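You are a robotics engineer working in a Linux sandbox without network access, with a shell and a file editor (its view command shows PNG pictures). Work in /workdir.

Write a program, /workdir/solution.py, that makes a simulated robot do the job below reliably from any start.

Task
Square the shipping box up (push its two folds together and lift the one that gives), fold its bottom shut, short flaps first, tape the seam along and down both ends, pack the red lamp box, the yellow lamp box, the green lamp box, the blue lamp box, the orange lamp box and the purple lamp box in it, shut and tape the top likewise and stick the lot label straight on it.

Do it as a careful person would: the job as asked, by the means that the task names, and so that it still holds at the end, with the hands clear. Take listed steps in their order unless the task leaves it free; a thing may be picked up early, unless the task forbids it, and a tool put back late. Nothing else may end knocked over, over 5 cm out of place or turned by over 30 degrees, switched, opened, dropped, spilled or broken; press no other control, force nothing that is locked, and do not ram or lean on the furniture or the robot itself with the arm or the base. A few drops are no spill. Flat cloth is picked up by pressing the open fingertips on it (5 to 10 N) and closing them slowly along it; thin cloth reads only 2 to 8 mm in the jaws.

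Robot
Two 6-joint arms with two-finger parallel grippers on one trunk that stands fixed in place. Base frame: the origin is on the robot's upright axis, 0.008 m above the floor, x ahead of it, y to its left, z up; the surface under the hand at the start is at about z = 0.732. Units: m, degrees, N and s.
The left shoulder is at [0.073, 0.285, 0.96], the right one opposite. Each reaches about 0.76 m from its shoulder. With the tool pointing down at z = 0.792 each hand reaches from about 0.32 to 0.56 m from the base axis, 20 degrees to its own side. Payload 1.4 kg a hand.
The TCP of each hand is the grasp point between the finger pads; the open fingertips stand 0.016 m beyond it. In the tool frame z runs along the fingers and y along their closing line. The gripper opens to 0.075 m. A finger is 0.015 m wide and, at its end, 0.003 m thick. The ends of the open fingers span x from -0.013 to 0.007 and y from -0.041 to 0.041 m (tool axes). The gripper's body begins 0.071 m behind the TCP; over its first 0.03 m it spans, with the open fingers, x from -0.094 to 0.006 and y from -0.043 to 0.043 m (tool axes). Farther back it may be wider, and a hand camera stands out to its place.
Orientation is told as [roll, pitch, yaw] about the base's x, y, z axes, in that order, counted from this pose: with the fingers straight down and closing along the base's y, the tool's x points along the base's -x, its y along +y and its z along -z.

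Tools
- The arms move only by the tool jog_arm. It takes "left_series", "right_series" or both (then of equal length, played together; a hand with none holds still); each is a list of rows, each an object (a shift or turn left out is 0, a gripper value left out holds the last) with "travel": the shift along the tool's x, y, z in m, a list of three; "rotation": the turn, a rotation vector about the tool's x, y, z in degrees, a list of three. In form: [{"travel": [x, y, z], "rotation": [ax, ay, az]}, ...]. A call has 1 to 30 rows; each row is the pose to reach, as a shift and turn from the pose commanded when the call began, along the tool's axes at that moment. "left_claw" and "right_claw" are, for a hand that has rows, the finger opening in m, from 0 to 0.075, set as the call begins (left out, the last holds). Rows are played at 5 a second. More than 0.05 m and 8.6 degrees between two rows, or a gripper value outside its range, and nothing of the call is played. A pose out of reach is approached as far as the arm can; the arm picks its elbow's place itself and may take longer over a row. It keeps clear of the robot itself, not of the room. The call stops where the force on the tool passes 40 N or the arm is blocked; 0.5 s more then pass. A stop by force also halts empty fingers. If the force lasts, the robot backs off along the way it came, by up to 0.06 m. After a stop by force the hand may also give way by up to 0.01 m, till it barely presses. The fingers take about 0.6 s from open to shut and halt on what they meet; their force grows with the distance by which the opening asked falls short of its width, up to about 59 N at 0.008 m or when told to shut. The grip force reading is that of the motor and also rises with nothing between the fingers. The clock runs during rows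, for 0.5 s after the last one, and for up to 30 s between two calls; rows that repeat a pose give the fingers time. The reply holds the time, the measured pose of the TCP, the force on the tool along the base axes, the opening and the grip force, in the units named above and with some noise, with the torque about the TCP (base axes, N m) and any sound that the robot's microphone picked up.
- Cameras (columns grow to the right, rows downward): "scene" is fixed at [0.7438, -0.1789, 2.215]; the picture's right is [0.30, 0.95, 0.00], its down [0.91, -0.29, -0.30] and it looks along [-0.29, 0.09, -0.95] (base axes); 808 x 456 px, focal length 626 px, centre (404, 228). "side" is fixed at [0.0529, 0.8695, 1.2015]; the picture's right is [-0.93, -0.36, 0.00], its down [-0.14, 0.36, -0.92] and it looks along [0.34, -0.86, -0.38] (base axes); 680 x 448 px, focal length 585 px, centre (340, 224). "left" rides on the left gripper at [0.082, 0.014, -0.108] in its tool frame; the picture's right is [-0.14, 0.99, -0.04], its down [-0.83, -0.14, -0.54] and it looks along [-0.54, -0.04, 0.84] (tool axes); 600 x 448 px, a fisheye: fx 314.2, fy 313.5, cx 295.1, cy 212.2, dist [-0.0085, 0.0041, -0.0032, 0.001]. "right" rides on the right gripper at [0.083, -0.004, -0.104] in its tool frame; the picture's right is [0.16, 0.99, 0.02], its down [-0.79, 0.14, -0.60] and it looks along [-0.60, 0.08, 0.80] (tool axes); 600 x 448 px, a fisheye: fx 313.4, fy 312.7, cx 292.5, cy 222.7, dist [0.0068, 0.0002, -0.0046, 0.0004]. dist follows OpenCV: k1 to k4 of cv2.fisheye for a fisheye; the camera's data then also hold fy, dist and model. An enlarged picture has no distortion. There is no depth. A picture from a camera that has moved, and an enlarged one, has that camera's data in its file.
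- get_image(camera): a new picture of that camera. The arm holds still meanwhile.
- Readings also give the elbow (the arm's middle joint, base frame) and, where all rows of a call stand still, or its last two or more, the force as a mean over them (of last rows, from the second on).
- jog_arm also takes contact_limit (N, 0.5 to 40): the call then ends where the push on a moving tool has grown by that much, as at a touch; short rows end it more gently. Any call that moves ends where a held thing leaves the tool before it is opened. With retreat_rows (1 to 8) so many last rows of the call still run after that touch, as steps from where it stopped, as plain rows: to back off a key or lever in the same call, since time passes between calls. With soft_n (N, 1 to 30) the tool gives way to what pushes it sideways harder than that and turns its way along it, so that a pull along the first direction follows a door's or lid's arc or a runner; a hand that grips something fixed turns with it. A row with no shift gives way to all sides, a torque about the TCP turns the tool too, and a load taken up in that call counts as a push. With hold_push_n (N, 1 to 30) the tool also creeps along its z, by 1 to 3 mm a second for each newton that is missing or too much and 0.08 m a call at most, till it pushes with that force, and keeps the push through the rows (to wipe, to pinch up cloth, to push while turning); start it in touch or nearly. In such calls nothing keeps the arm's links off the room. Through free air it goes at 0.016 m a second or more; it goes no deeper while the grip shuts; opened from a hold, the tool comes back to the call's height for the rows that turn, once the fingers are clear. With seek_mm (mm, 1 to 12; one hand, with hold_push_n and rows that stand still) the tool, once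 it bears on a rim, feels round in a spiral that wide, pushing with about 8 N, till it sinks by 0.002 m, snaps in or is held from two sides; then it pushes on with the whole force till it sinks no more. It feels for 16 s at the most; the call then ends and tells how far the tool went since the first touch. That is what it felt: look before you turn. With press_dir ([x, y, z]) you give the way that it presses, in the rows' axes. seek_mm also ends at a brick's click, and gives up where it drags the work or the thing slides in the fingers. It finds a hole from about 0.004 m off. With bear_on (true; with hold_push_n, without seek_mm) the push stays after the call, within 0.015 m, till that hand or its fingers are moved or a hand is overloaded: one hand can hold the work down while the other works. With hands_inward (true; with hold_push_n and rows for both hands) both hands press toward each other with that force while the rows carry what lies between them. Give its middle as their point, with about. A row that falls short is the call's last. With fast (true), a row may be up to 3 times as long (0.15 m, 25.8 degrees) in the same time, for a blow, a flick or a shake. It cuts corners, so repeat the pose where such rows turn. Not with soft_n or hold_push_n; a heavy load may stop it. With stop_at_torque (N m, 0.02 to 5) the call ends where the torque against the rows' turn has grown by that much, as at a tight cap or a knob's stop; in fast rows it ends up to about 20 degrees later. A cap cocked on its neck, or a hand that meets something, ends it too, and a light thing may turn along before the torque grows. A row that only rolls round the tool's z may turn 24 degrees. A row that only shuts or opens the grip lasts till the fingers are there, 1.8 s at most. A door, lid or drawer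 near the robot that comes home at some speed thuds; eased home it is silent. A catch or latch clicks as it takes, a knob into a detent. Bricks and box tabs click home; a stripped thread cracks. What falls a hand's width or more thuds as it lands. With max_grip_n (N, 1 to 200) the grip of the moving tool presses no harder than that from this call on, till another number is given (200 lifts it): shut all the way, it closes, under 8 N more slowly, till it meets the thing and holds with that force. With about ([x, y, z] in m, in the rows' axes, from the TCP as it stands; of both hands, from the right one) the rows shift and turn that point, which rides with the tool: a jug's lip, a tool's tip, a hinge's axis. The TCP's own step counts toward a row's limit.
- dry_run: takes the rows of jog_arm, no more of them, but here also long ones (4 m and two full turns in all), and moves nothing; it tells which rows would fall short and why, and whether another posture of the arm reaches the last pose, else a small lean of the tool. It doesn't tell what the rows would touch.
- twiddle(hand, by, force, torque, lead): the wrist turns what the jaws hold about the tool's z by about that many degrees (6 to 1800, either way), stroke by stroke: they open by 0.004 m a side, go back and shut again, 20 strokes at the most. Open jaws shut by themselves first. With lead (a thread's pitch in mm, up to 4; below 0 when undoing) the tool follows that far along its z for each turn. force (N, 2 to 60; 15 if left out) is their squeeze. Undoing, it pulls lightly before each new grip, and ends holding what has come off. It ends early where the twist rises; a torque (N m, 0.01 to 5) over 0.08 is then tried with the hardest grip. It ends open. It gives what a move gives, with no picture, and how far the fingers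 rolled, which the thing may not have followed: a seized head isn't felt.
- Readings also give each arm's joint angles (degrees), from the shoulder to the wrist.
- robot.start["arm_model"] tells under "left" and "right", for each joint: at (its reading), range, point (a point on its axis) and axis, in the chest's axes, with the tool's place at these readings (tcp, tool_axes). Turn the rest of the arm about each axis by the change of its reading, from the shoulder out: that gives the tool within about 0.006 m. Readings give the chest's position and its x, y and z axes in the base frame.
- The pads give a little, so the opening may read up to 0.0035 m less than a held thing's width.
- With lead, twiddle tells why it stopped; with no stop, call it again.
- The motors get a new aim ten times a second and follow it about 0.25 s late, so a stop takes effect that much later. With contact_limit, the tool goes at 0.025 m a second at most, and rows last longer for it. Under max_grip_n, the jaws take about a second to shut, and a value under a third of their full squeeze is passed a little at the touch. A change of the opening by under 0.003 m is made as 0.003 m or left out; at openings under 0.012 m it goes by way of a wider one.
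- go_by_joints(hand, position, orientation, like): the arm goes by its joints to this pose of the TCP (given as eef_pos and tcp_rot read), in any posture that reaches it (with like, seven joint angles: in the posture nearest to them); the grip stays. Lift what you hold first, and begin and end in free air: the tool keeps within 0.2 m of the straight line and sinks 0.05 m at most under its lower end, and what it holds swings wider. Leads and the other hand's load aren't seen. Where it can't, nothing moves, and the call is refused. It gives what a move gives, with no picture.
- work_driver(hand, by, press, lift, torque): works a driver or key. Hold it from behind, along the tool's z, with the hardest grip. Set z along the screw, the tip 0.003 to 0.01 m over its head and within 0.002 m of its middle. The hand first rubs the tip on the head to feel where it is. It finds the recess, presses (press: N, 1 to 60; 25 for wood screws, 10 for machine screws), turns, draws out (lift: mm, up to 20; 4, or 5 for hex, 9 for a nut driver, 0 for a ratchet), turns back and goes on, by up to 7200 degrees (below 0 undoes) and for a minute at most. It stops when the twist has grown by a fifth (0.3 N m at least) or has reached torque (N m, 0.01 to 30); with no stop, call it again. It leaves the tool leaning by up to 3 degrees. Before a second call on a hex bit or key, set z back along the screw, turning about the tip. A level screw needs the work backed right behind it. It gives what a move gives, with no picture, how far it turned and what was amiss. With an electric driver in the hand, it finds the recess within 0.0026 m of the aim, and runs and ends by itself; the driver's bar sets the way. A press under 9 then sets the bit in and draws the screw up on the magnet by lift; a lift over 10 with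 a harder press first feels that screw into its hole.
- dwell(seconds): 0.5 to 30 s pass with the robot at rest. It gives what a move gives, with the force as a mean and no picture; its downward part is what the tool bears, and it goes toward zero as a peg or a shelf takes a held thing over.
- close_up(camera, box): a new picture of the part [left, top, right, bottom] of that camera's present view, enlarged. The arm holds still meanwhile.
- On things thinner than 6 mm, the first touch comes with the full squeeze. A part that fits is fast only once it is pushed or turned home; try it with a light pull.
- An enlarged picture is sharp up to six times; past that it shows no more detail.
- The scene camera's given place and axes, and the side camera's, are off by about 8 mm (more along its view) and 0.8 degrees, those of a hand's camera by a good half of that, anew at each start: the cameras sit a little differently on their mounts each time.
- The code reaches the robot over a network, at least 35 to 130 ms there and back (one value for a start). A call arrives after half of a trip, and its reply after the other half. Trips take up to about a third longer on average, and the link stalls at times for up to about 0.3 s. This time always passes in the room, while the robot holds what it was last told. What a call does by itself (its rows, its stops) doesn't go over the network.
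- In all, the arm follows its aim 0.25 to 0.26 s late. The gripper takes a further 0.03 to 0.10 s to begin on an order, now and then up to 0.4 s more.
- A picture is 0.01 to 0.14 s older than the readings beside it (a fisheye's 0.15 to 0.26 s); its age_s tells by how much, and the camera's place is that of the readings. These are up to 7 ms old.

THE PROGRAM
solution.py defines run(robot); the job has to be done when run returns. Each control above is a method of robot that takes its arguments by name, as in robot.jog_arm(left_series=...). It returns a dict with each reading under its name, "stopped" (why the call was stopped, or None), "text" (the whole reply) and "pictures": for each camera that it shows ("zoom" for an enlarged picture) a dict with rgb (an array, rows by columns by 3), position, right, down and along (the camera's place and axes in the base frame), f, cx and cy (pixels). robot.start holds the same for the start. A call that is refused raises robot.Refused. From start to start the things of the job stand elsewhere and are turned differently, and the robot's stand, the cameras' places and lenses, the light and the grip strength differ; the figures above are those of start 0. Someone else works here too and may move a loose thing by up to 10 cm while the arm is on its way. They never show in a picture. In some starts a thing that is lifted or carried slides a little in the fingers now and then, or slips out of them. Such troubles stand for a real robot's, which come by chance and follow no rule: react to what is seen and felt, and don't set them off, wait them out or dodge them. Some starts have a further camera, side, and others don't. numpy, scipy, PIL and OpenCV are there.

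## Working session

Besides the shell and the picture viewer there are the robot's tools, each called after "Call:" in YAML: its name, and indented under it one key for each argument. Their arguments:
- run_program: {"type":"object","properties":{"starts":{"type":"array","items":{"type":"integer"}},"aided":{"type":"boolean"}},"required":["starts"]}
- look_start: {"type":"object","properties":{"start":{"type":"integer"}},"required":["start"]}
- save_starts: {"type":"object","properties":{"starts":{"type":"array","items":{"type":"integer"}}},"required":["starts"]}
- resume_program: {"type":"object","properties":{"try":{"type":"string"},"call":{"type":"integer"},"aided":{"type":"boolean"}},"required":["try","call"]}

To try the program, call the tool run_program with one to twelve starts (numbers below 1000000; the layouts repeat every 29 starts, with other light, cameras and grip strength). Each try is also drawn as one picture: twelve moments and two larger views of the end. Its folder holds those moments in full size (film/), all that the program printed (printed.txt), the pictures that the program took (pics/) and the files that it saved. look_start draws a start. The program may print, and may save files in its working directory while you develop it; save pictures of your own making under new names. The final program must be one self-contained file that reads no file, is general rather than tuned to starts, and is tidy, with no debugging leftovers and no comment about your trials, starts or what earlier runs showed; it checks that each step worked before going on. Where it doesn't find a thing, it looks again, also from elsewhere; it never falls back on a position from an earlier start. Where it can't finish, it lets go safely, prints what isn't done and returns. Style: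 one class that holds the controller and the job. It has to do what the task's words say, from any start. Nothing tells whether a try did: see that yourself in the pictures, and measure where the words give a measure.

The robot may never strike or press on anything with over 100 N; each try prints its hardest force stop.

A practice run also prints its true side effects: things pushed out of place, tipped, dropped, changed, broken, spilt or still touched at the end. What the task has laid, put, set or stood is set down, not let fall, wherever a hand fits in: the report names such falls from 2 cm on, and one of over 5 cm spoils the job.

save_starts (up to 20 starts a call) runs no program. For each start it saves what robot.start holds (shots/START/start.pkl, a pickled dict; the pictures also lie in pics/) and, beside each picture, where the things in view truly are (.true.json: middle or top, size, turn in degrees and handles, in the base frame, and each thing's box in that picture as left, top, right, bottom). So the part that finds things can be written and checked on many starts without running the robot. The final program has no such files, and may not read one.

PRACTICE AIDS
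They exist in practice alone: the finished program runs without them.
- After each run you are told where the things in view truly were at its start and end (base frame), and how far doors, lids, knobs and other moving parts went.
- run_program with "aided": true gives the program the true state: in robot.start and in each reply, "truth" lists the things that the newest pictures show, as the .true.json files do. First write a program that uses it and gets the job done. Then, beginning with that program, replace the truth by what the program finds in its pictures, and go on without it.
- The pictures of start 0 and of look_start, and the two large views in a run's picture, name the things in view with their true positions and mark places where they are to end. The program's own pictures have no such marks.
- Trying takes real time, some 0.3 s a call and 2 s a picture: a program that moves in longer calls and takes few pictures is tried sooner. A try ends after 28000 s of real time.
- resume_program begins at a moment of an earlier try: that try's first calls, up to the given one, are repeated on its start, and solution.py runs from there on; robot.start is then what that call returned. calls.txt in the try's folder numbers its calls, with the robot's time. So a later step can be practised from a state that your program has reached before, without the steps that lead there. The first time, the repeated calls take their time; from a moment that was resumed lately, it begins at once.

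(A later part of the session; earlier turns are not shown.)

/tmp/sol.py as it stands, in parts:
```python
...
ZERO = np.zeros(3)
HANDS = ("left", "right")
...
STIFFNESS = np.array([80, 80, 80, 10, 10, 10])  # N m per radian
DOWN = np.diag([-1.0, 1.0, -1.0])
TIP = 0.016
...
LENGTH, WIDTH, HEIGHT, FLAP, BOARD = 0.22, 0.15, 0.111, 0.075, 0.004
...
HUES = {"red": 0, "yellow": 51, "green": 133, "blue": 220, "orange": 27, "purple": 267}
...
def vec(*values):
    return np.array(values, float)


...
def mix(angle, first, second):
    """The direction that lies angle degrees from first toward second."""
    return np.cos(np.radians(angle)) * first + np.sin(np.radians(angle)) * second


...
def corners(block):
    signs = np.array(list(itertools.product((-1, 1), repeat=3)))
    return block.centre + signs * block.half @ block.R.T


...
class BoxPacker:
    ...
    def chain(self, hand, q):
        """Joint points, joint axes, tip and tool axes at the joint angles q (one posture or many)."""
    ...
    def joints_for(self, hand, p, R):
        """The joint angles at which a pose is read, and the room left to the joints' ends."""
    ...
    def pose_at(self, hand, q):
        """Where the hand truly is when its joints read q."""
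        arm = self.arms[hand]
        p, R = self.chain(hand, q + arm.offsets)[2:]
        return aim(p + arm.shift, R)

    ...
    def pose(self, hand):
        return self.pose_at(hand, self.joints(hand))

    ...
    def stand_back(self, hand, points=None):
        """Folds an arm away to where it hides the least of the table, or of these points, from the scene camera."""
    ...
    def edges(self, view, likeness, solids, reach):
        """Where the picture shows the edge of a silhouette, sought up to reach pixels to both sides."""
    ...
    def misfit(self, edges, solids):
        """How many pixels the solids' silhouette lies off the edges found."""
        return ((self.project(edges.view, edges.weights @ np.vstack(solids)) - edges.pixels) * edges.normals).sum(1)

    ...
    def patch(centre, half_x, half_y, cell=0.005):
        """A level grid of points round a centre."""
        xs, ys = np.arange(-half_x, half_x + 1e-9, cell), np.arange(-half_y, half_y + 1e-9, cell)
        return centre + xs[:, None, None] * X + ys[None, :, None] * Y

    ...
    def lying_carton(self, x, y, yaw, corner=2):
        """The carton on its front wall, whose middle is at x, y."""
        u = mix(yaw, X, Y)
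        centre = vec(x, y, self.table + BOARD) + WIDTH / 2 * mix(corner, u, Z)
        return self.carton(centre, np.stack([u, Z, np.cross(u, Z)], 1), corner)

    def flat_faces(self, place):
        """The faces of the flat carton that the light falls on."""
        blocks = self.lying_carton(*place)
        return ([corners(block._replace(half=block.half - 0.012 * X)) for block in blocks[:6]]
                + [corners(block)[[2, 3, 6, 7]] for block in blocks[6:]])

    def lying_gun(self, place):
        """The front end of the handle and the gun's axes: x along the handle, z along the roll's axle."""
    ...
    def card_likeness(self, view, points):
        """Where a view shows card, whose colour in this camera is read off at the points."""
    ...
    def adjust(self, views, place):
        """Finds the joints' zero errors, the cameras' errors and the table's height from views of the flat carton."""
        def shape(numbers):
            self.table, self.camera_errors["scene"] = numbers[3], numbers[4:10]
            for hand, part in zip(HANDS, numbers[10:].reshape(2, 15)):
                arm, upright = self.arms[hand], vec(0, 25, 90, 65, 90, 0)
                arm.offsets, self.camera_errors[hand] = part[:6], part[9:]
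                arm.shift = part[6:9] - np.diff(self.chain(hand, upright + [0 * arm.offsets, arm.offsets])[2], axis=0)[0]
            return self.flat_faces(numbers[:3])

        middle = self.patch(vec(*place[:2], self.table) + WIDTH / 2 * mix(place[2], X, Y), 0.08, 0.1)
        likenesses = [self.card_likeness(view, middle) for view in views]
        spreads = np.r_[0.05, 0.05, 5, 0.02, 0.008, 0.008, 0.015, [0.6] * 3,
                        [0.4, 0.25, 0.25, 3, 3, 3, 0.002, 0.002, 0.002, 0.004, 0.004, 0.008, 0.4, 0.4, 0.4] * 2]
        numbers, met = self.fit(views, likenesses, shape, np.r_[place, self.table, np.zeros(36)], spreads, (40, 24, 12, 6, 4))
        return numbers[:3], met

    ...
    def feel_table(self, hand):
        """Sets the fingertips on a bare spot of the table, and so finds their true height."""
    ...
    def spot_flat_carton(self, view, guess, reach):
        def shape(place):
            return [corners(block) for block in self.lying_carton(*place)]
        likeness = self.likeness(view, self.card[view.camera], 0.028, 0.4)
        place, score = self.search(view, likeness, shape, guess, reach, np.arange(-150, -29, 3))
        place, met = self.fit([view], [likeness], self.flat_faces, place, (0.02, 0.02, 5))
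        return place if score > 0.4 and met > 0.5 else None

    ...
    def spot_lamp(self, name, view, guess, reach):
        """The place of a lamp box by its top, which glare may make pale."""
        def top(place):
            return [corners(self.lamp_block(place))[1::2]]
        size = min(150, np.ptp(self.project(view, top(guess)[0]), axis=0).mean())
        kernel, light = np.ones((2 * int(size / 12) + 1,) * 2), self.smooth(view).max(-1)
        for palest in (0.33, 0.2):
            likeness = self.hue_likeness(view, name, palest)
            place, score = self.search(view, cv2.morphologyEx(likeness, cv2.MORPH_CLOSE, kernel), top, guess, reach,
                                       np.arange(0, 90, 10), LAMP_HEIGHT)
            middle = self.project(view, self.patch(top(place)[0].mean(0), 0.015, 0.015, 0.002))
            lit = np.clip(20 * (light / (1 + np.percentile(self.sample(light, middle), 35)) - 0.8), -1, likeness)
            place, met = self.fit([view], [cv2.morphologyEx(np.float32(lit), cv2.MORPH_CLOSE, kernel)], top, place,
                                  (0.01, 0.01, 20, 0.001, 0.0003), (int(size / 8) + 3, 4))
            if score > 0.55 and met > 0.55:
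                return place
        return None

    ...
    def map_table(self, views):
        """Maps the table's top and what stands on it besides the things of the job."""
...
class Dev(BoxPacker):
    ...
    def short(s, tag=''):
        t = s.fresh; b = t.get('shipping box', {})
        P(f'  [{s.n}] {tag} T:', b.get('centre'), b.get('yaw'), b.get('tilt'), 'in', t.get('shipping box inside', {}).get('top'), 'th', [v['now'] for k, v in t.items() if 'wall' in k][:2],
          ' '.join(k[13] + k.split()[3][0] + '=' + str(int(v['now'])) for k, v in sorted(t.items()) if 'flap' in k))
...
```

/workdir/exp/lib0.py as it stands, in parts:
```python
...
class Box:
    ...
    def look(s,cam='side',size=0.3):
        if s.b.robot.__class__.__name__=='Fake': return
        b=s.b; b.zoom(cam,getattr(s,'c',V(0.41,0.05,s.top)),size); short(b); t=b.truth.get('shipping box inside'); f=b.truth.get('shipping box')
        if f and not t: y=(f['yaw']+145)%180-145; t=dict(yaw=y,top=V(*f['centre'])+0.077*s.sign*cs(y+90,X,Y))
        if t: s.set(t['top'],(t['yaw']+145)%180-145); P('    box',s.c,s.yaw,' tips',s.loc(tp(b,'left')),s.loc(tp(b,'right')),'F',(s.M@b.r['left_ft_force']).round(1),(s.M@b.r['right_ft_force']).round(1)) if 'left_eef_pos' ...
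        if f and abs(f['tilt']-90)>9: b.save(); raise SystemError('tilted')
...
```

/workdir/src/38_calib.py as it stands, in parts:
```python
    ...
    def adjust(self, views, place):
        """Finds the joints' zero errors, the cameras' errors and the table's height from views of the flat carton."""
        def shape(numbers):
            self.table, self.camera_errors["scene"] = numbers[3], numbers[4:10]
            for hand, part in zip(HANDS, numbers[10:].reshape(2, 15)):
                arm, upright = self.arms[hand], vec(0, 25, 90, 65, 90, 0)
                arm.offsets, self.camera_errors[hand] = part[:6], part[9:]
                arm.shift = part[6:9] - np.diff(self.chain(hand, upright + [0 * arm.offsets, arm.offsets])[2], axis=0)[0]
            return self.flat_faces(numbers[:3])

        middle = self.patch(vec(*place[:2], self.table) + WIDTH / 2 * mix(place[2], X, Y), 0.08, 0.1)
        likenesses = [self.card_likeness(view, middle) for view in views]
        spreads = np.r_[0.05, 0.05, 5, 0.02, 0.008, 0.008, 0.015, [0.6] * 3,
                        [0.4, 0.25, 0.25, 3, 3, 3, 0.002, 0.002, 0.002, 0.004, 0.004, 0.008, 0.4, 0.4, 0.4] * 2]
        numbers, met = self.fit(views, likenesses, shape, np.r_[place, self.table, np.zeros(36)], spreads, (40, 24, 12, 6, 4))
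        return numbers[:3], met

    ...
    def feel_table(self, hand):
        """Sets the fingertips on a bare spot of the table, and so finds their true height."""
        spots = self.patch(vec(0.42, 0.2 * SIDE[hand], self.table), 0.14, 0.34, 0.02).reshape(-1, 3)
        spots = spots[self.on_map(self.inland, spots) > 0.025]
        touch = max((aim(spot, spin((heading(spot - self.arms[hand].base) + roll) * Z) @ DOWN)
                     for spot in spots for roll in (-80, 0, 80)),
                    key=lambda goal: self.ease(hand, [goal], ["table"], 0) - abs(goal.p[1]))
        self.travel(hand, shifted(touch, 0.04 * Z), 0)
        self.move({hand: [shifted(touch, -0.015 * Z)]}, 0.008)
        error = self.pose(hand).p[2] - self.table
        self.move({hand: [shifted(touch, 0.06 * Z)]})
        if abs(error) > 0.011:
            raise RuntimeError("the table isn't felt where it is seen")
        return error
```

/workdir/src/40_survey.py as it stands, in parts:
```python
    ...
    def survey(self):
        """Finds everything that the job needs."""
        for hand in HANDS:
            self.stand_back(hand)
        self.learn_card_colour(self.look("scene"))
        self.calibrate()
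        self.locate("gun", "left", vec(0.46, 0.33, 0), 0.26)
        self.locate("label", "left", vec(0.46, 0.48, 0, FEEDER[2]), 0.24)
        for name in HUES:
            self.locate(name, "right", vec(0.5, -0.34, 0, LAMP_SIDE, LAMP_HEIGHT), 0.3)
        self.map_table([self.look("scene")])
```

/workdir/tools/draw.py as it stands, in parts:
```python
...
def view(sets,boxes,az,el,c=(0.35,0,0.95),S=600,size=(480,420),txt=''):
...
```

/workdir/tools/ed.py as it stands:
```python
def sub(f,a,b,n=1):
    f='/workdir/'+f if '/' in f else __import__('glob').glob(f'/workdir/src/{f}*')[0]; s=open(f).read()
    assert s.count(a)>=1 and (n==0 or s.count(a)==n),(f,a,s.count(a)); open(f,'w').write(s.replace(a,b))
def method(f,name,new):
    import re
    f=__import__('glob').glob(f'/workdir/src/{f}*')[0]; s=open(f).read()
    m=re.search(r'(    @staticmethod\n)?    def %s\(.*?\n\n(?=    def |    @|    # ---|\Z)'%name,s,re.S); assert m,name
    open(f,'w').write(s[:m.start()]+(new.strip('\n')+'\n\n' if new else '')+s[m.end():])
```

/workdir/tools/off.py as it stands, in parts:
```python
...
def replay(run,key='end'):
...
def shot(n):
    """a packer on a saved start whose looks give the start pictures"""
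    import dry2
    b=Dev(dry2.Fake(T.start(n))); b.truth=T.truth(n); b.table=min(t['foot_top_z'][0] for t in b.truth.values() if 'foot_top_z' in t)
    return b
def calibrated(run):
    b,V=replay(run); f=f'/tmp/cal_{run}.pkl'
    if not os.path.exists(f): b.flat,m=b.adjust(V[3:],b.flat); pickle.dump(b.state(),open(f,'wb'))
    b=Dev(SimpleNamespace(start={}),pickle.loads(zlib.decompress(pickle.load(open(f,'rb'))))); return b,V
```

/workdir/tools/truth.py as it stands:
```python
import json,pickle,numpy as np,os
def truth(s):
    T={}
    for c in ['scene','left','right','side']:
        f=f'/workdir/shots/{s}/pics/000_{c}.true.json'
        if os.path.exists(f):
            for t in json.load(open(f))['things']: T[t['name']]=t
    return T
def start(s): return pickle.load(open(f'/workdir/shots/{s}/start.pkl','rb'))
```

View /workdir/view/a.png

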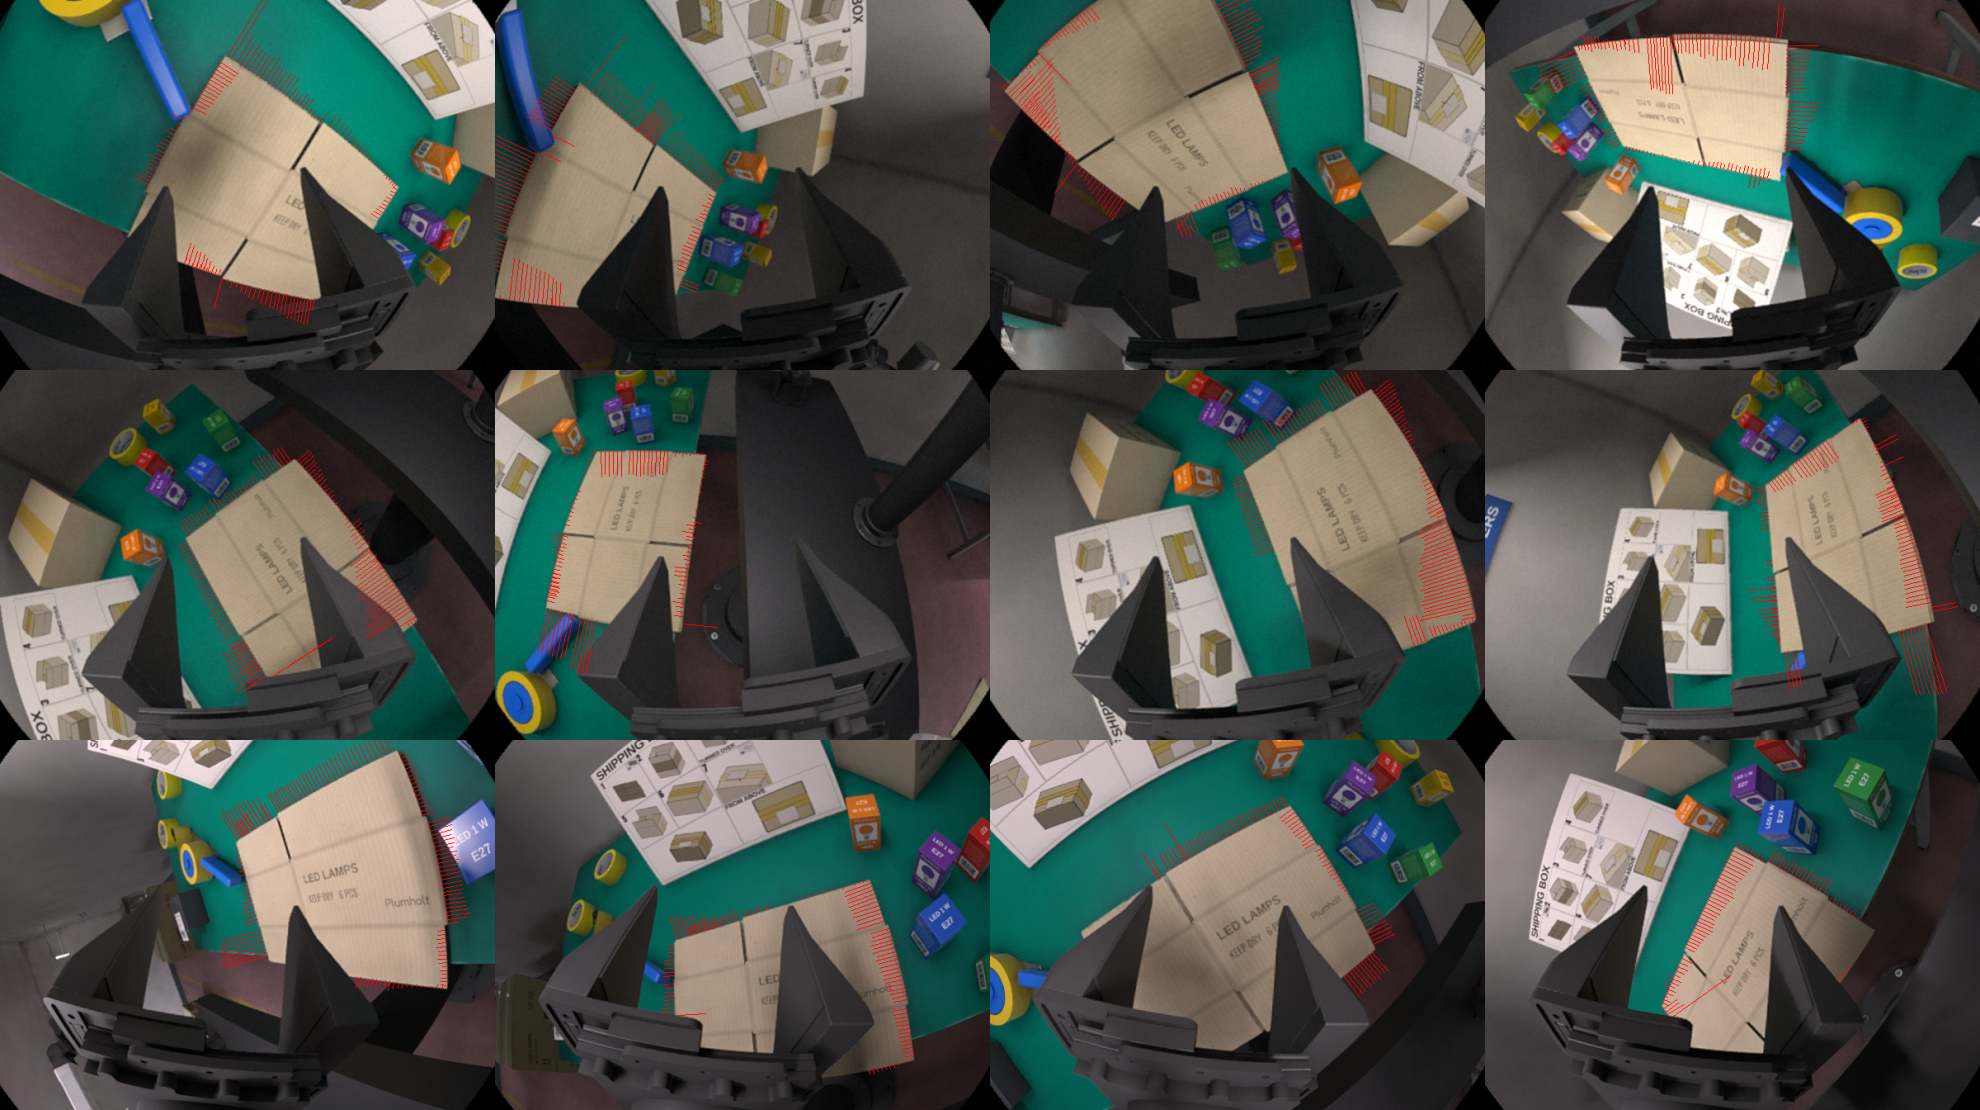

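```bash
cd /workdir && cat cal/fit3.py | cut -c1-250; ls cal
```

```text
from fit1 import *
for s in(14,3):
    for h in('right','left'):
        a,D=load(s,h); G0=np.median([R.T@(V(*t['centre'])-p) for q,(p,R),t,o in D],0); N=len(D)
        T=[torque(a,d[0],.1 if h=='right' else .4,G0) for d in D]; qm=V(0,15,90,20,90,0); print(s,h)
        for use in('ot','oct','octb','octbd'):
            rows=[];y=[]
            for i,((q,(p,R),t,o),(tau,Pt,A)) in enumerate(zip(D,T)):
                pts=[V(*t['centre'])]+([V(*t['handles'][0])] if h=='left' else []); dq=np.sign(o['Q'][h][1]-o['Q'][h][0])
                for k,c in enumerate(pts):
                    J=np.cross(A,c-Pt).T*np.pi/180; e=np.zeros((3,60)); j=(i//6 if s==3 else 0)*6+3*k; e[:,j:j+3]=R
                    F=dict(o=J,c=(J*tau)[:,1:],b=(J*np.tanh(tau/0.03))[:,3:],d=J*dq,g=J*(q-qm)/100,q=J*((q-qm)/100)**2,t=np.eye(3)/1000,r=np.cross(np.eye(3)[:2],c-Pt[0]).T*np.pi/180,l=np.diff(Pt[1:4],axis=0).T/264)
                    rows.append(np.hstack([e]+[F[u] for u in use])); y.append(c-p)
            M=np.vstack(rows); y=np.concatenate(y); n=M.shape[1]; x=np.linalg.lstsq(np.vstack([M,np.diag([1e-6]*60+[1e-3/6]*(n-60))]),np.r_[y,np.zeros(n)],rcond=None)[0]
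            e=(M@x-y).reshape(-1,3); I=np.cumsum([60]+[F[u].shape[1] for u in use])
            print('  ',use,(e.std(0)*1000).round(2),*[u+str(x[i:j].round(2).tolist()) for u,i,j in zip(use,I,I[1:])])
            if use=='octb':
                for q in ([0,0,90,88,90,0],[0,10,95,75,90,0],[0,30,90,60,90,0],[0,45,80,55,90,0],[0,0,90,0,90,0],a.q0):
                    p,R,Pt,A=a.fk(q,True); J=np.cross(A,p-Pt).T*np.pi/180; print('        ',q,p,(J@x[60:66]*1000).round(1))
fit1.py
fit2.py
fit3.py
```

```bash
cd /workdir && grep -n "def torque" -A8 cal/fit1.py | cut -c1-250; cat > /tmp/c9.py <<'EOF'
from off import *
import sys
def grav(b,h,q):
    P_,A,p,R=b.chain(h,q); 
    M=[(1.3,(P_[1]+P_[2])/2,2),(0.9,(P_[2]+P_[3])/2,3),(0.45,(P_[3]+P_[4])/2,4),(0.8,p+R@vec(-.04,0,-.125),6)]
    tau=np.zeros(6)
    for m,c,n in M: tau[:n]+=(A[:n]*np.cross(c-P_[:n],-9.81*m*Z)).sum(1)
    return tau
for run in sys.argv[1:]:
    b,V=calibrated(run) if run<'076' else replay(run)
    H=[v for v in V if v.camera in HANDS][:16]; pl=b.flat if run<'076' else b.places['carton']; S=b.flat_faces(pl); T0=b.table
    tt=min(t['foot_top_z'][0] for t in b.truth.values() if 'foot_top_z' in t); t=b.truth['shipping box inside']; tc=vec(*t['top'])+.049*mix(t['yaw']+90,X,Y)
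    middle = b.patch(vec(*pl[:2], b.table) + WIDTH / 2 * mix(pl[2], X, Y), 0.08, 0.1)
    E=[b.edges(v,b.card_likeness(v,middle),S,6) for v in H]
    for h in HANDS:
      EE=[e for e in E if e.view.camera==h]; Q=[e.view.q.copy() for e in EE]; G=[grav(b,h,q) for q in Q]; arm=b.arms[h]; up=vec(0,25,90,65,90,0); g0=grav(b,h,up)
      for mode,sf,sl in(('base',0,0),('flex',1,0),('flex+lash',1,1)):
        sp=np.r_[.05,.05,5,.02,.4,.25,.25,3,3,3,.002,.002,.002,.004,.004,.008,.4,.4,.4,sf*vec(0,.1,.1,.4,.4,.4),sl*vec(.2,0,0,.2,.2,.2).repeat(len(EE))]
        def f(x):
            y=x*sp; b.table=T0+y[3]; arm.offsets=y[4:10]; arm.shift=y[10:13]-np.diff(b.chain(h,up+[0*arm.offsets,arm.offsets])[2],axis=0)[0]; b.camera_errors[h]=y[13:19]; SS=b.flat_faces(pl+y[:3]); r=[]
            for e,q,g,l in zip(EE,Q,G,y[25:].reshape(6,-1).T): e.view.q=q+y[19:25]*(g-g0)+l; r.append(b.misfit(e,SS))
            r=np.concatenate(r); f.r=r; return np.r_[.6*np.sign(r)*np.sqrt(np.log1p(r*r)),x]
        x=least_squares(f,np.r_[0,0,0,0,arm.offsets/sp[4:10],np.zeros(len(sp)-10)],max_nfev=30).x; f(x); y=x*sp
        print(run[9:],h,mode,'res %.2f'%(np.median(abs(f.r))*1.48),'err',(1000*np.r_[(pl+y[:3])[:2]-tc[:2],b.table-tt]).round(1),'off',y[4:10].round(2),'cam',(y[13:16]*1000).round(1),'flex',y[20:25].round(2),'lash',y[25:].reshape(6,-1).std(1).round(2)[[0,3,4,5]])
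EOF
time ./py /tmp/c9.py 076_start0 076_start8 076_start24 075_start3
```

```text
9:def torque(a,q,m,com):
10-    p,R,Pt,A=a.fk(q,True); W=p+R@a.w
11-    M=[(1,1.25,(Pt[1]+Pt[2])/2),(2,.85,(Pt[2]+Pt[3])/2),(3,.46,Pt[4]),(4,.35,W),(5,.7,p+R@V(-.035,0,-.1)),(5,m,p+R@com)]
12-    return np.array([sum(A[i]@np.cross(c-Pt[i],-9.81*w*Z) for j,w,c in M if j>=i) for i in range(6)]),Pt,A
13-if __name__=='__main__':
14-  for s in(3,14):
15-    for h in('right','left'):
16-        a,D=load(s,h); G0=np.median([R.T@(V(*t['centre'])-p) for q,(p,R),t,o in D],0)
17-        print(s,h,len(D),G0,'fk-vs-reading',max(np.linalg.norm(a.fk(o['q'][h])[0]-x[0]) for q,x,t,o in D))
0 left base res 1.14 err [-5.6 -2.5 11. ] off [-0.01  1.01 -0.34 -3.59 -1.92 -1.39] cam [-1.1  1.4  2.3] flex [0. 0. 0. 0. 0.] lash [0. 0. 0. 0.]
0 left flex res 0.86 err [-3.3  1.8  9.1] off [-0.01  0.2   0.44 -3.35 -1.23 -1.66] cam [-1.8  0.7  2.4] flex [ 0.14 -0.05  0.53 -0.26  0.09] lash [0. 0. 0. 0.]
0 left flex+lash res 0.61 err [-2.4 -0.4  7.2] off [-0.01 -0.08  0.07 -3.14 -1.45 -1.61] cam [-1.9 -0.9  5.6] flex [ 0.08  0.03  0.47 -0.07  0.01] lash [0.12 0.09 0.15 0.07]
0 right base res 0.82 err [-3.8  0.5  2.8] off [ 0.    0.06  0.32  1.18 -0.43 -2.73] cam [ 3.6  5.8 -1.2] flex [0. 0. 0. 0. 0.] lash [0. 0. 0. 0.]
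0 right flex res 0.68 err [-2.1  1.8  2.2] off [ 0.   -0.17  0.2   1.1  -0.25 -2.97] cam [4.  4.8 1.2] flex [ 0.04 -0.01  0.5  -0.35 -0.03] lash [0. 0. 0. 0.]
0 right flex+lash res 0.48 err [-0.6  3.9  2.2] off [ 0.   -0.18 -0.04  0.87 -0.09 -3.55] cam [4.  3.9 3.9] flex [ 0.03  0.03  0.6  -0.56 -0.  ] lash [0.1  0.16 0.12 0.08]
8 left base res 0.75 err [ 0.9 -1.2  7.6] off [ 0.    0.37 -0.01 -0.73  1.24  0.08] cam [-2.4  0.9 -1. ] flex [0. 0. 0. 0. 0.] lash [0. 0. 0. 0.]
8 left flex res 0.58 err [1.6 1.3 8.6] off [ 0.   -0.02  0.43 -0.4   1.54  0.17] cam [-3.2  2.4 -2.9] flex [ 0.11  0.05 -0.01 -0.24  0.06] lash [0. 0. 0. 0.]
8 left flex+lash res 0.53 err [ 2.6 -1.3  6.3] off [ 0.   -0.28  0.11 -0.39  1.46  0.28] cam [-3.5  1.5  0. ] flex [ 0.04  0.02  0.16 -0.03 -0.  ] lash [0.08 0.08 0.13 0.09]
8 right base res 0.80 err [-0.2  2.1  0.8] off [ 0.   -0.17 -0.19  2.58  0.88  3.19] cam [ 0.2 -2.  -5.3] flex [0. 0. 0. 0. 0.] lash [0. 0. 0. 0.]
8 right flex res 0.80 err [0.4 1.9 0.5] off [ 0.   -0.22 -0.16  2.61  0.93  3.24] cam [ 0.3 -1.9 -4.6] flex [ 0.03  0.03  0.14  0.07 -0.01] lash [0. 0. 0. 0.]
8 right flex+lash res 0.51 err [2.7 1.8 2.7] off [ 0.   -0.27 -0.22  2.49  1.32  3.03] cam [-0.2 -0.9 -4.4] flex [ 0.07  0.03  0.28 -0.27 -0.02] lash [0.05 0.23 0.15 0.11]
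24 left base res 1.04 err [-0.5 -1.1  4.4] off [ 0.    0.5   0.45 -1.01  1.2   2.44] cam [-1.2  6.8 -2.7] flex [0. 0. 0. 0. 0.] lash [0. 0. 0. 0.]
24 left flex res 0.78 err [ 0.9 -0.1  2. ] off [ 0.    0.02  0.47 -0.89  1.63  2.33] cam [-1.6  5.7 -0.7] flex [ 0.06  0.02  0.67 -0.01 -0.08] lash [0. 0. 0. 0.]
24 left flex+lash res 0.67 err [ 4.  -1.5  2.4] off [ 0.   -0.29  0.23 -1.1   1.78  1.87] cam [-0.9  5.2 -0.1] flex [-0.01  0.06  0.56 -0.29 -0.03] lash [0.11 0.12 0.15 0.1 ]
24 right base res 1.06 err [3.7 7.6 0.9] off [ 0.01  0.43  0.66  1.01  2.14 -5.08] cam [ 0.3 -5.   5.1] flex [0. 0. 0. 0. 0.] lash [0. 0. 0. 0.]
24 right flex res 0.78 err [3.8 5.5 3. ] off [ 0.01 -0.03  0.85  1.1   2.32 -5.26] cam [ 0.2 -5.3  3.7] flex [ 0.06  0.06  0.22 -0.61  0.06] lash [0. 0. 0. 0.]
24 right flex+lash res 0.56 err [4.3 4.4 4.2] off [ 0.01 -0.01  0.47  1.39  2.53 -5.33] cam [ 0.2 -5.2  2.2] flex [ 0.08  0.01  0.33 -0.36 -0.02] lash [0.11 0.09 0.15 0.15]
3 left base res 0.84 err [-3.6 -1.6  2.8] off [-0.    0.38  0.72 -5.27 -1.45 -0.37] cam [ 1.7 -3.1  2.1] flex [0. 0. 0. 0. 0.] lash [0. 0. 0. 0.]
3 left flex res 0.79 err [-3.  -1.1  2.4] off [-0.    0.13  0.82 -5.28 -1.19 -0.19] cam [-0.  -2.7  2.3] flex [ 0.03  0.05  0.18 -0.39  0.1 ] lash [0. 0. 0. 0.]
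3 left flex+lash res 0.57 err [-2.3  0.   5.6] off [-0.   -0.16  0.1  -4.64 -1.18 -0.18] cam [-0.8 -1.1 -0.6] flex [ 0.05  0.07  0.16 -0.08  0.05] lash [0.13 0.17 0.14 0.14]
3 right base res 0.73 err [-3.   0.9  3.2] off [-0.    0.27 -0.11  1.8  -2.07 -4.86] cam [-6.3 -7.7  6.1] flex [0. 0. 0. 0. 0.] lash [0. 0. 0. 0.]
3 right flex res 0.78 err [-3.1 -0.1  2.9] off [-0.   -0.04  0.08  1.76 -1.98 -4.69] cam [-4.8 -6.8  6.4] flex [0.05 0.04 0.35 0.37 0.03] lash [0. 0. 0. 0.]
3 right flex+lash res 0.48 err [-2.6 -0.7  4.9] off [-0.   -0.16 -0.07  2.02 -1.88 -4.7 ] cam [-2.7 -6.6  5.4] flex [ 0.06 -0.01  0.29  0.02  0.02] lash [0.13 0.08 0.11 0.11]
real	1m29.100s
user	1m28.779s
sys	0m0.200s
```

```bash
cd /workdir && ./py - <<'EOF'
from ed import *
method('10','posture','''
    def errors(self, hand, q):
        """How far the joints truly stand from their readings: by their zero errors and by sagging."""
        arm = self.arms[hand]
        pitches = np.cumsum((arm.zero + arm.sign * q)[..., 1:4], -1)
        return arm.offsets + (np.cos(np.radians(pitches)) - (0.4, 0.9, 0)) @ SAG

    def posture(self, hand, pose):
        """Like joints_for, for a pose that the hand is truly to take."""
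        arm = self.arms[hand]
        q, room = self.joints_for(hand, pose[0] - arm.shift, pose[1])
        beyond = room - min((q - arm.low).min(), (arm.high - q).min())
        q = q - self.errors(hand, q)
        return q, min((q - arm.low).min(), (arm.high - q).min()) + beyond
''')
sub('10','p, R = self.chain(hand, q + arm.offsets)[2:]','p, R = self.chain(hand, q + self.errors(hand, q))[2:]')
sub('00','DOWN = np','SAG = np.array([[0, 0.36, 0, 0, 0, 0], [0, 0.21, 0.17, 0, 0, 0], [0, 0.06, 0.05, 0.4, 0, 0]])  # under each level link\nDOWN = np')
EOF
cat > /tmp/c10.py <<'EOF'
from off import *
import sys
for run in sys.argv[1:]:
    b,V=calibrated(run) if run<'076' else replay(run)
    H=[v for v in V if v.camera in HANDS][:16]; pl=b.flat if run<'076' else b.places['carton']; S=b.flat_faces(pl); T0=b.table
    tt=min(t['foot_top_z'][0] for t in b.truth.values() if 'foot_top_z' in t); t=b.truth['shipping box inside']; tc=vec(*t['top'])+.049*mix(t['yaw']+90,X,Y)
    middle = b.patch(vec(*pl[:2], b.table) + WIDTH / 2 * mix(pl[2], X, Y), 0.08, 0.1)
    E=[b.edges(v,b.card_likeness(v,middle),S,8) for v in H]
    def faces(p,d):
        B=b.lying_carton(*p); B=[k._replace(half=k.half+(vec(d[1],0,d[2]) if i%3 else vec(d[0],0,0))) for i,k in enumerate(B)]
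        return [corners(k._replace(half=k.half-.012*X)) for k in B[:6]]+[corners(k)[[2,3,6,7]] for k in B[6:]]
    for h in HANDS:
        EE=[e for e in E if e.view.camera==h]; Q=[e.view.q.copy() for e in EE]; arm=b.arms[h]; up=vec(0,25,90,65,90,0)
        sp=np.r_[.05,.05,5,.02,.4,.25,.25,3,3,3,.002,.002,.002,.004,.004,.008,.4,.4,.4,.003,.003,.003,vec(.2,0,0,.2,.2,.2).repeat(len(EE))]
        def f(x):
            y=x*sp; b.table=tt; arm.offsets=y[4:10]; arm.shift=y[10:13]-np.diff(b.chain(h,up+[0*arm.offsets,arm.offsets])[2],axis=0)[0]; b.camera_errors[h]=y[13:19]; SS=faces(np.r_[tc[:2],pl[2]+y[2]],y[19:22]); r=[]
            for e,q,l in zip(EE,Q,y[22:].reshape(6,-1).T): e.view.q=q+l; r.append(b.misfit(e,SS))
            r=np.concatenate(r); f.r=r; return np.r_[.6*np.sign(r)*np.sqrt(np.log1p(r*r)),x]
        x=least_squares(f,np.r_[0,0,0,0,arm.offsets/sp[4:10],np.zeros(len(sp)-10)],max_nfev=20).x; f(x); y=x*sp
        print(run[9:],h,'res %.2f'%(np.median(abs(f.r))*1.48),'dims',(1000*y[19:22]).round(1),'off',y[4:7].round(2),'t',(y[10:13]*1000).round(1))
EOF
./py /tmp/c10.py 076_start0 076_start8 076_start24 076_start12 > /tmp/o1 & ./py /tmp/c10.py 075_start3 075_start14 075_start5 075_start23; wait; cat /tmp/o1
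```

```text
3 left res 0.52 dims [1.7 1.2 1.9] off [-0.1   0.04  0.21] t [ 0.1  1.5 -2.5]
3 right res 0.46 dims [1.8 1.8 2.2] off [-0.09 -0.24 -0.1 ] t [ 0.3 -0.3 -1.9]
14 left res 0.47 dims [2.1 0.5 1.9] off [ 0.4  -0.01  0.03] t [-2.3  2.1 -3.3]
14 right res 0.48 dims [2.4 1.4 1.9] off [ 0.03 -0.13  0.06] t [-0.5 -0.5 -1.2]
5 left res 0.49 dims [1.9 0.5 2.5] off [ 0.6  -0.28 -0.51] t [-3.4  1.7  1.2]
5 right res 0.69 dims [2.2 0.7 1.4] off [ 0.34 -0.2  -0.09] t [-2.  -0.6  0.5]
23 left res 0.46 dims [0.5 0.7 1.3] off [-0.13 -0.31 -0.03] t [-2.3  3.1 -2.1]
23 right res 0.54 dims [1.8 1.4 1.7] off [-0.03 -0.22 -0.03] t [-0.4 -1.1 -1.8]
0 left res 0.47 dims [1.9 1.5 2.5] off [-0.04 -0.03  0.07] t [ 0.3  1.5 -3.4]
0 right res 0.41 dims [1.  0.3 1.1] off [-0.04 -0.17 -0.02] t [ 0.4 -2.9 -1.5]
8 left res 0.37 dims [ 0.5 -0.4  1.3] off [ 0.29 -0.14  0.13] t [-1.5  0.9 -3. ]
8 right res 0.48 dims [1.2 0.9 0.4] off [ 0.26 -0.2  -0.22] t [-1.  -1.7 -0.6]
24 left res 0.47 dims [ 0.1 -0.   1.9] off [ 0.23 -0.09  0.22] t [-1.7 -0.3 -2. ]
24 right res 0.49 dims [2.7 3.  2.6] off [ 0.31 -0.15  0.37] t [-1.3 -5.1 -3.6]
12 left res 0.49 dims [0.8 0.8 1.9] off [ 0.16 -0.3  -0.1 ] t [-1.3  0.7 -1.2]
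12 right res 0.48 dims [0.8 0.5 1.1] off [ 0.03 -0.24  0.04] t [-0.5 -1.9 -4.1]
```

```bash
cd /workdir && ./py - <<'EOF'
from ed import *
sub('10','(np.cos(np.radians(pitches)) - (0.4, 0.9, 0)) @ SAG','np.cos(np.radians(pitches)) @ SAG')
sub('00','[[0, 0.36, 0, 0, 0, 0], [0, 0.21, 0.17, 0, 0, 0], [0, 0.06, 0.05, 0.4, 0, 0]]','[[0, 0.26, 0, 0, 0, 0], [0, 0.15, 0.15, 0, 0, 0], [0, 0.04, 0.04, 0.4, 0, 0]]')
method('35','flat_faces','''
    def flat_faces(self, place):
        """The faces of the flat carton that the light falls on, with their rounded edges."""
        blocks = [block._replace(half=block.half + (0.0012, 0, 0.0017)) for block in self.lying_carton(*place)]
        return ([corners(block._replace(half=block.half - 0.012 * X)) for block in blocks[:6]]
                + [corners(block)[[2, 3, 6, 7]] for block in blocks[6:]])
''')
sub('38','np.zeros(36)], spreads, (40','np.zeros(36)], spreads * self.K, (40')
EOF
cat > /tmp/c11.py <<'EOF'
from off import *
import sys
for run in sys.argv[1:]:
  for K in (1,.3,.15):
    b,V=replay(run); i=[j for j,v in enumerate(V) if v.camera in HANDS][0]; H=V[i-1:i+16]; b.K=K
    for h in HANDS: b.arms[h].offsets=np.zeros(6); b.arms[h].shift=ZERO
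    for c in b.camera_errors: b.camera_errors[c]=np.zeros(6)
    b.table=.74; t=b.truth['shipping box inside']; tc=vec(*t['top'])+.049*mix(t['yaw']+90,X,Y); tt=min(t['foot_top_z'][0] for t in b.truth.values() if 'foot_top_z' in t)
    pl=b.spot_flat_carton(H[0],tc*(1,1,0),.06); pl,met=b.adjust(H,pl); er=[]
    for k in HUES:
        t=b.truth[k+' lamp box']; p=b.spot_lamp(k,V[2] if run<'076' else [v for v in V if v.camera=='scene'][-2],vec(*t['centre'][:2],0,.046,t['size'][2]),.03)
        if p is not None: er.append(p[:2]-t['centre'][:2])
    print(run[9:],K,round(met,2),(1000*np.r_[pl[:2]-tc[:2],b.table-tt]).round(1),'lamps',(1000*np.mean(er,0)).round(1),*[b.arms[h].offsets.round(1) for h in HANDS])
EOF
./py /tmp/c11.py 076_start0 076_start8 076_start24 076_start12 > /tmp/o1 & ./py /tmp/c11.py 075_start3 075_start14 075_start5 075_start23; wait; cat /tmp/o1
```

```text
3 1 0.93 [-1.1 -0.7 -0.9] lamps [-1.   0.5] [-0.3  0.   1.1 -6.  -1.  -0.1] [-0.4 -0.1  0.   1.4 -1.8 -4.5]
3 0.3 0.91 [-2.8 -1.3 -0.6] lamps [-4.1  0.5] [-0.1  0.   0.2 -5.2 -0.9  0.1] [-0.1 -0.   0.   1.6 -1.7 -4.1]
3 0.15 0.88 [-3.7 -2.  -1.2] lamps [-7.4  0.9] [ 0.  -0.   0.  -4.9 -1.  -0. ] [-0.   0.   0.   1.8 -1.8 -3.3]
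14 1 0.95 [ 0.2 -0.4 -1.4] lamps [ 0.6 -0.6] [ 0.3 -0.3  0.2 -2.8  2.2 -0.6] [ 0.1 -0.7 -0.1  1.5 -1.  -2.4]
14 0.3 0.94 [-0.  -0.3 -1.2] lamps [-1.2 -0.2] [ 0.2 -0.   0.  -2.7  2.1 -0.6] [-0.  -0.1 -0.1  1.2 -0.9 -2.4]
14 0.15 0.93 [ 0.2  0.3 -1.3] lamps [-2.   0.9] [ 0.1 -0.  -0.  -2.6  2.  -0.6] [-0.  -0.  -0.   1.1 -0.8 -2.3]
5 1 0.86 [ 2.7 -1.2 -3.8] lamps [-0.8 -1.7] [ 0.4  0.1 -1.6  6.   0.1 -1.7] [ 0.3 -0.6  0.   0.8  1.3 -1.5]
5 0.3 0.84 [ 2.7 -1.2 -5.2] lamps [-0.4 -2. ] [ 0.1 -0.  -0.1  5.   0.2 -2.1] [ 0.1 -0.1 -0.   0.7  1.3 -1.5]
5 0.15 0.81 [ 2.8 -1.4 -5.6] lamps [-0.3 -2.3] [ 0.1  0.  -0.   4.8  0.3 -2.1] [-0.  -0.   0.   0.8  1.3 -1.4]
23 1 0.92 [ 1.3 -1.5 -0.6] lamps [-0.  -0.7] [-0.6 -0.5  0.4 -1.6 -1.2  1.2] [-0.5 -0.1 -0.1 -0.1 -1.6  3.1]
23 0.3 0.91 [-0.3 -1.7 -0.9] lamps [-1.  -0.6] [-0.3 -0.1  0.1 -1.5 -1.1  1.4] [-0.3 -0.  -0.  -0.2 -1.5  3.2]
23 0.15 0.91 [-0.9 -1.6 -1. ] lamps [-1.2 -0.5] [-0.1 -0.  -0.  -1.4 -1.   1.6] [-0.1 -0.  -0.  -0.1 -1.4  3.1]
0 1 0.92 [-1.7  0.2  0.9] lamps [-3.8 -1.7] [-0.5  0.4  0.1 -3.9 -1.4 -1.7] [-0.1 -0.2  0.1  1.  -0.2 -2.8]
0 0.3 0.93 [-3.1  0.5  1.2] lamps [-3.2 -1.3] [-0.3  0.1  0.1 -3.5 -1.3 -1.6] [-0.1  0.   0.   1.  -0.2 -2.8]
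0 0.15 0.91 [-4.1  1.3  0.7] lamps [-1.2 -1.6] [-0.1  0.   0.  -3.1 -1.2 -1.5] [ 0.   0.   0.   1.  -0.2 -2.8]
8 1 0.94 [-0.1  1.2 -1.5] lamps [-0.6 -0.2] [ 0.4 -0.1  0.2 -1.   1.9  0.1] [ 0.3 -0.5 -0.2  2.2  1.1  3.2]
8 0.3 0.93 [-0.2  1.  -0.6] lamps [-0.6 -0.3] [ 0.2 -0.   0.  -0.7  1.9  0.1] [ 0.2 -0.1 -0.   1.8  1.1  3.1]
8 0.15 0.89 [ 0.   1.4 -0.7] lamps [-0.6  0.1] [ 0.1  0.   0.  -0.5  1.8 -0.1] [ 0.1 -0.   0.   1.7  1.2  3.1]
24 1 0.95 [ 0.1  3.1 -0.1] lamps [0.5 2.8] [ 0.   0.   0.5 -1.2  1.6  2.2] [ 0.4 -0.5  0.7  1.   2.3 -5.2]
24 0.3 0.95 [-0.2  2.   0.6] lamps [0.3 2. ] [ 0.   0.   0.2 -0.9  1.6  2.2] [ 0.1 -0.1  0.1  1.6  2.4 -5.5]
24 0.15 0.91 [ 0.3  0.3 -0.5] lamps [0.1 1.2] [ 0.   0.   0.1 -0.8  1.6  2. ] [ 0.1  0.   0.   2.   2.5 -5.2]
12 1 0.9 [ 0.6 -0.6  0.1] lamps [-1.1 -1.9] [-0.3 -0.4 -0.2  1.5 -0.5  3.3] [-0.1 -0.7  0.1  0.   1.3  0.8]
12 0.3 0.89 [-0.4 -0.9 -0.4] lamps [-2.4 -2.4] [-0.2 -0.1 -0.   1.3 -0.6  3.4] [-0.1 -0.1 -0.   0.   1.3  0.9]
12 0.15 0.87 [-1.1 -0.9 -0.4] lamps [-3.4 -2.4] [-0.1 -0.  -0.   1.2 -0.5  3.4] [-0.1 -0.   0.   0.1  1.3  0.9]
```

```bash
cd /workdir && ./py - <<'EOF'
from ed import *
sub('38','spreads * self.K','spreads')
sub('38','[0.4, 0.25, 0.25, 3','[0.4, 0.12, 0.12, 3')
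sub('38','''        return error
''','''        self.arms[hand].shift = self.arms[hand].shift - error * Z
        self.stand_back(hand)
''')
sub('40','''        self.map_table([self.look("scene")])
''','''        self.map_table([self.look("scene")])
        for hand in HANDS:
            self.feel_table(hand)
''')
EOF
rm -f /tmp/cal_*; cut -c1-250 exp/e36.py; grep -n "def gunR" -A3 exp/lib0.py | cut -c1-200; cut -c1-250 exp/e37.py
```

```text
def setup(robot,c=(0.418,0.035),yaw=-71):
    global b,g,B,m,EXTRA
    b=Bot(robot); g=Gun(b,32,V(-0.0265,0,-0.004)); T=0.733; g.T=g.T@rv(Z*180)
    B=Box(b,T+0.1875); B.set(c,yaw); fl=dict(l=90,r=90,f=90,b=90)
    EXTRA=lambda pose:([place(GUNB,pose['left'][0]-pose['left'][1]@g.T.T@g.G,pose['left'][1]@g.T.T)],plates(B,fl))
    m=-B.u
def go(t,p,lean,F=V(0,0,0),step=0.01,cams=('scene',),fit=False,**k):
    b.move(left=g.cmd(p,gunR(m,lean),F),step=step,turn=4,**k); r,Rg=g.now(); tx=b.r['text']
    for c in cams: b.zoom(c,p,0.2)
    tr=b.truth.get('blue tape gun'); tr=guntruth(tr,Rg) if tr else (r,Rg)
    P(b.n,t,'roller',B.loc(r),'true',B.loc(tr[0]),np.round(B.M@tov(tr[1]@gunR(m,lean).T),1),'F',(B.M@b.r['left_ft_force']).round(1),[l for l in tx.split('\n') if 'sound' in l.lower() or 'heard' in l.lower()])
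    if cams: short(b)
    if fit: gunfit(g)
    b.save(); t=b.truth.get('shipping box inside')
    if t and b.robot.__class__.__name__!='Fake':
        if np.linalg.norm(V(*t['top'])[:2]-B.c[:2])>0.025: raise SystemError('moved')
        B.set(t['top'],t['yaw'])
def bar(lean,z,F,x=0.025,y=0.022):
    p=B(x,y,z); R=frame(cs(lean,-Z,B.a),-B.u)
    return b.push('right',p-R@V(0.005,0,0.016),R,-F*Z,p)
def run(robot):
    setup(robot); T0=g.T
    b.move(right=[bar(80,0.002,14,-0.05),bar(80,0.002,17,-0.02)],step=0.012); B.look()
    gx=cs(5,X,Y); H=V(0.3548,0.319,0.762)+0.036*gx-0.006*Z; g1=Gun(b,20,g.G); R=rv(Z*3)@g1.T
    b.move(left=jway(b,'left',H+0.2*Z,R)+[(H+0.08*Z,R)],claw={'left':0.05}); b.move(left=(H,R),step=0.015); b.grip('left',0)
    def at(G,yaw,w=4): g1.W=w; Rg=rv(Z*yaw); return g1.cmd(G+Rg@(ROLL-g1.G),Rg)
    H2=V(0.40,0.40,H[2])
    b.move(left=[at(H+0.04*Z,3),at(H2+0.04*Z,-52),at(H2+0.005*Z,-52),at(H2,-52,0)],step=0.015); b.grip('left',0.05); b.move(left=at(H2+0.06*Z,-52,0))
    b.move(left=jway(b,'left',V(0.33,0.42,1.0),rpy(0,-10,30))); b.zoom('scene',H2,0.5); t=b.truth.get('blue tape gun',dict(yaw=-52,handles=[H2])); P(t)
    gx=cs(t['yaw'],X,Y); H=V(*t['handles'][0])+0.036*gx-0.006*Z; R=rv(Z*(t['yaw']-1))@g.T
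    if robot.__class__.__name__=='Fake': H=H2; R=rv(Z*-52)@g.T
    b.move(left=jway(b,'left',V(0.40,0.40,0.98),R)+[(H+0.08*Z,R)],claw={'left':0.05}); b.move(left=(H,R),step=0.015); b.grip('left',0); b.show('grip',['left'])
    b.move(left=[(H+0.06*Z,R),(V(0.40,0.40,0.98),R)])
    b.move(left=jway(b,'left',*g.cmd(B(-0.15,0.10,0.08),gunR(m,40))))
    b.move(left=[g.cmd(B(0.0,0.10,0.06),gunR(m,35)),g.cmd(B(0.15,0.08,0.04),gunR(m,35))])
    go('above',B(0.16,0,0.0),25,step=0.02,cams=('scene','side'),fit=True); P(g.G,tov(g.T@T0.T)); b.pic('left'); b.save()
161:def gunR(mot,lean):
162-    gx=-cs(lean,Z,mot); gz=np.cross(Z,mot); return np.stack([gx,np.cross(gz,gx),gz],1)
163-class Gun:
164-    def __init__(s,b,beta,G,W=4.0): s.b=b; s.T=rv(Y*-beta)@frame(-Z,Y); s.G=G; s.W=W
def setup(robot,c=(0.413,0.065),yaw=-70):
    global b,g,B,m,EXTRA
    b=Bot(robot); g=Gun(b,32,V(0.0077,-0.0103,0.0117)); T=0.733; g.T=rv(V(2.2,-3.1,-5.3))@g.T@rv(Z*180)
    B=Box(b,T+0.1875); B.set(c,yaw); fl=dict(l=90,r=90,f=90,b=90)
    EXTRA=lambda pose:([place(GUNB,pose['left'][0]-pose['left'][1]@g.T.T@g.G,pose['left'][1]@g.T.T)],plates(B,fl))
    m=-B.u
def go(t,p,lean,F=V(0,0,0),step=0.01,cams=('scene',),fit=False,**k):
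    b.move(left=g.cmd(p,gunR(m,lean),F),step=step,turn=4,**k); r,Rg=g.now(); tx=b.r['text']
    for c in cams: b.zoom(c,p,0.2)
    tr=b.truth.get('blue tape gun'); tr=guntruth(tr,Rg) if tr else (r,Rg)
    P(b.n,t,'roller',B.loc(r),'true',B.loc(tr[0]),np.round(B.M@tov(tr[1]@gunR(m,lean).T),1),'F',(B.M@b.r['left_ft_force']).round(1),[l for l in tx.split('\n') if 'sound' in l.lower() or 'heard' in l.lower()])
    if cams: short(b)
    if fit: gunfit(g)
    b.save(); t=b.truth.get('shipping box inside')
    if t and b.robot.__class__.__name__!='Fake':
        if np.linalg.norm(V(*t['top'])[:2]-B.c[:2])>0.025: raise SystemError('moved')
        B.set(t['top'],t['yaw'])
def bar(lean,z,F,x=0.025,y=0.022):
    p=B(x,y,z); R=frame(cs(lean,-Z,B.a),-B.u)
    return b.push('right',p-R@V(0.005,0,0.016),R,-F*Z,p)
def run(robot):
    setup(robot)
    b.move(right=bar(80,0.002,17,0.02),claw={'right':0.005})
    go('down',B(0.155,0,-0.05),14,cams=(),fit=True)
    go('touch',B(0.132,0,-0.05),14,3.5*m)
    go('up',B(0.132,0,-0.02),14,3.5*m,cams=())
    go('up',B(0.131,0,0.005),14,3.5*m)
    go('up',B(0.118,0,0.024),12,2*m)
    go('over',B(0.095,0,0.021),11,-2*Z+m)
    go('over',B(0.09,0,0.017),9,-11*Z)
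    b.move(right=[bar(80,0.002,0,0.02),bar(80,0.018,0,0.01),bar(85,0.015,0,0.01,-0.1),bar(85,-0.06,0,0.02,-0.1)],step=0.015)
    go('alone',B(0.085,0,0.017),12,-11*Z,cams=('scene','side'))
    go('roll',B(0.06,0,0.017),22,-11*Z)
    go('roll',B(0.02,0,0.017),28,-11*Z,cams=('scene','side'))
```

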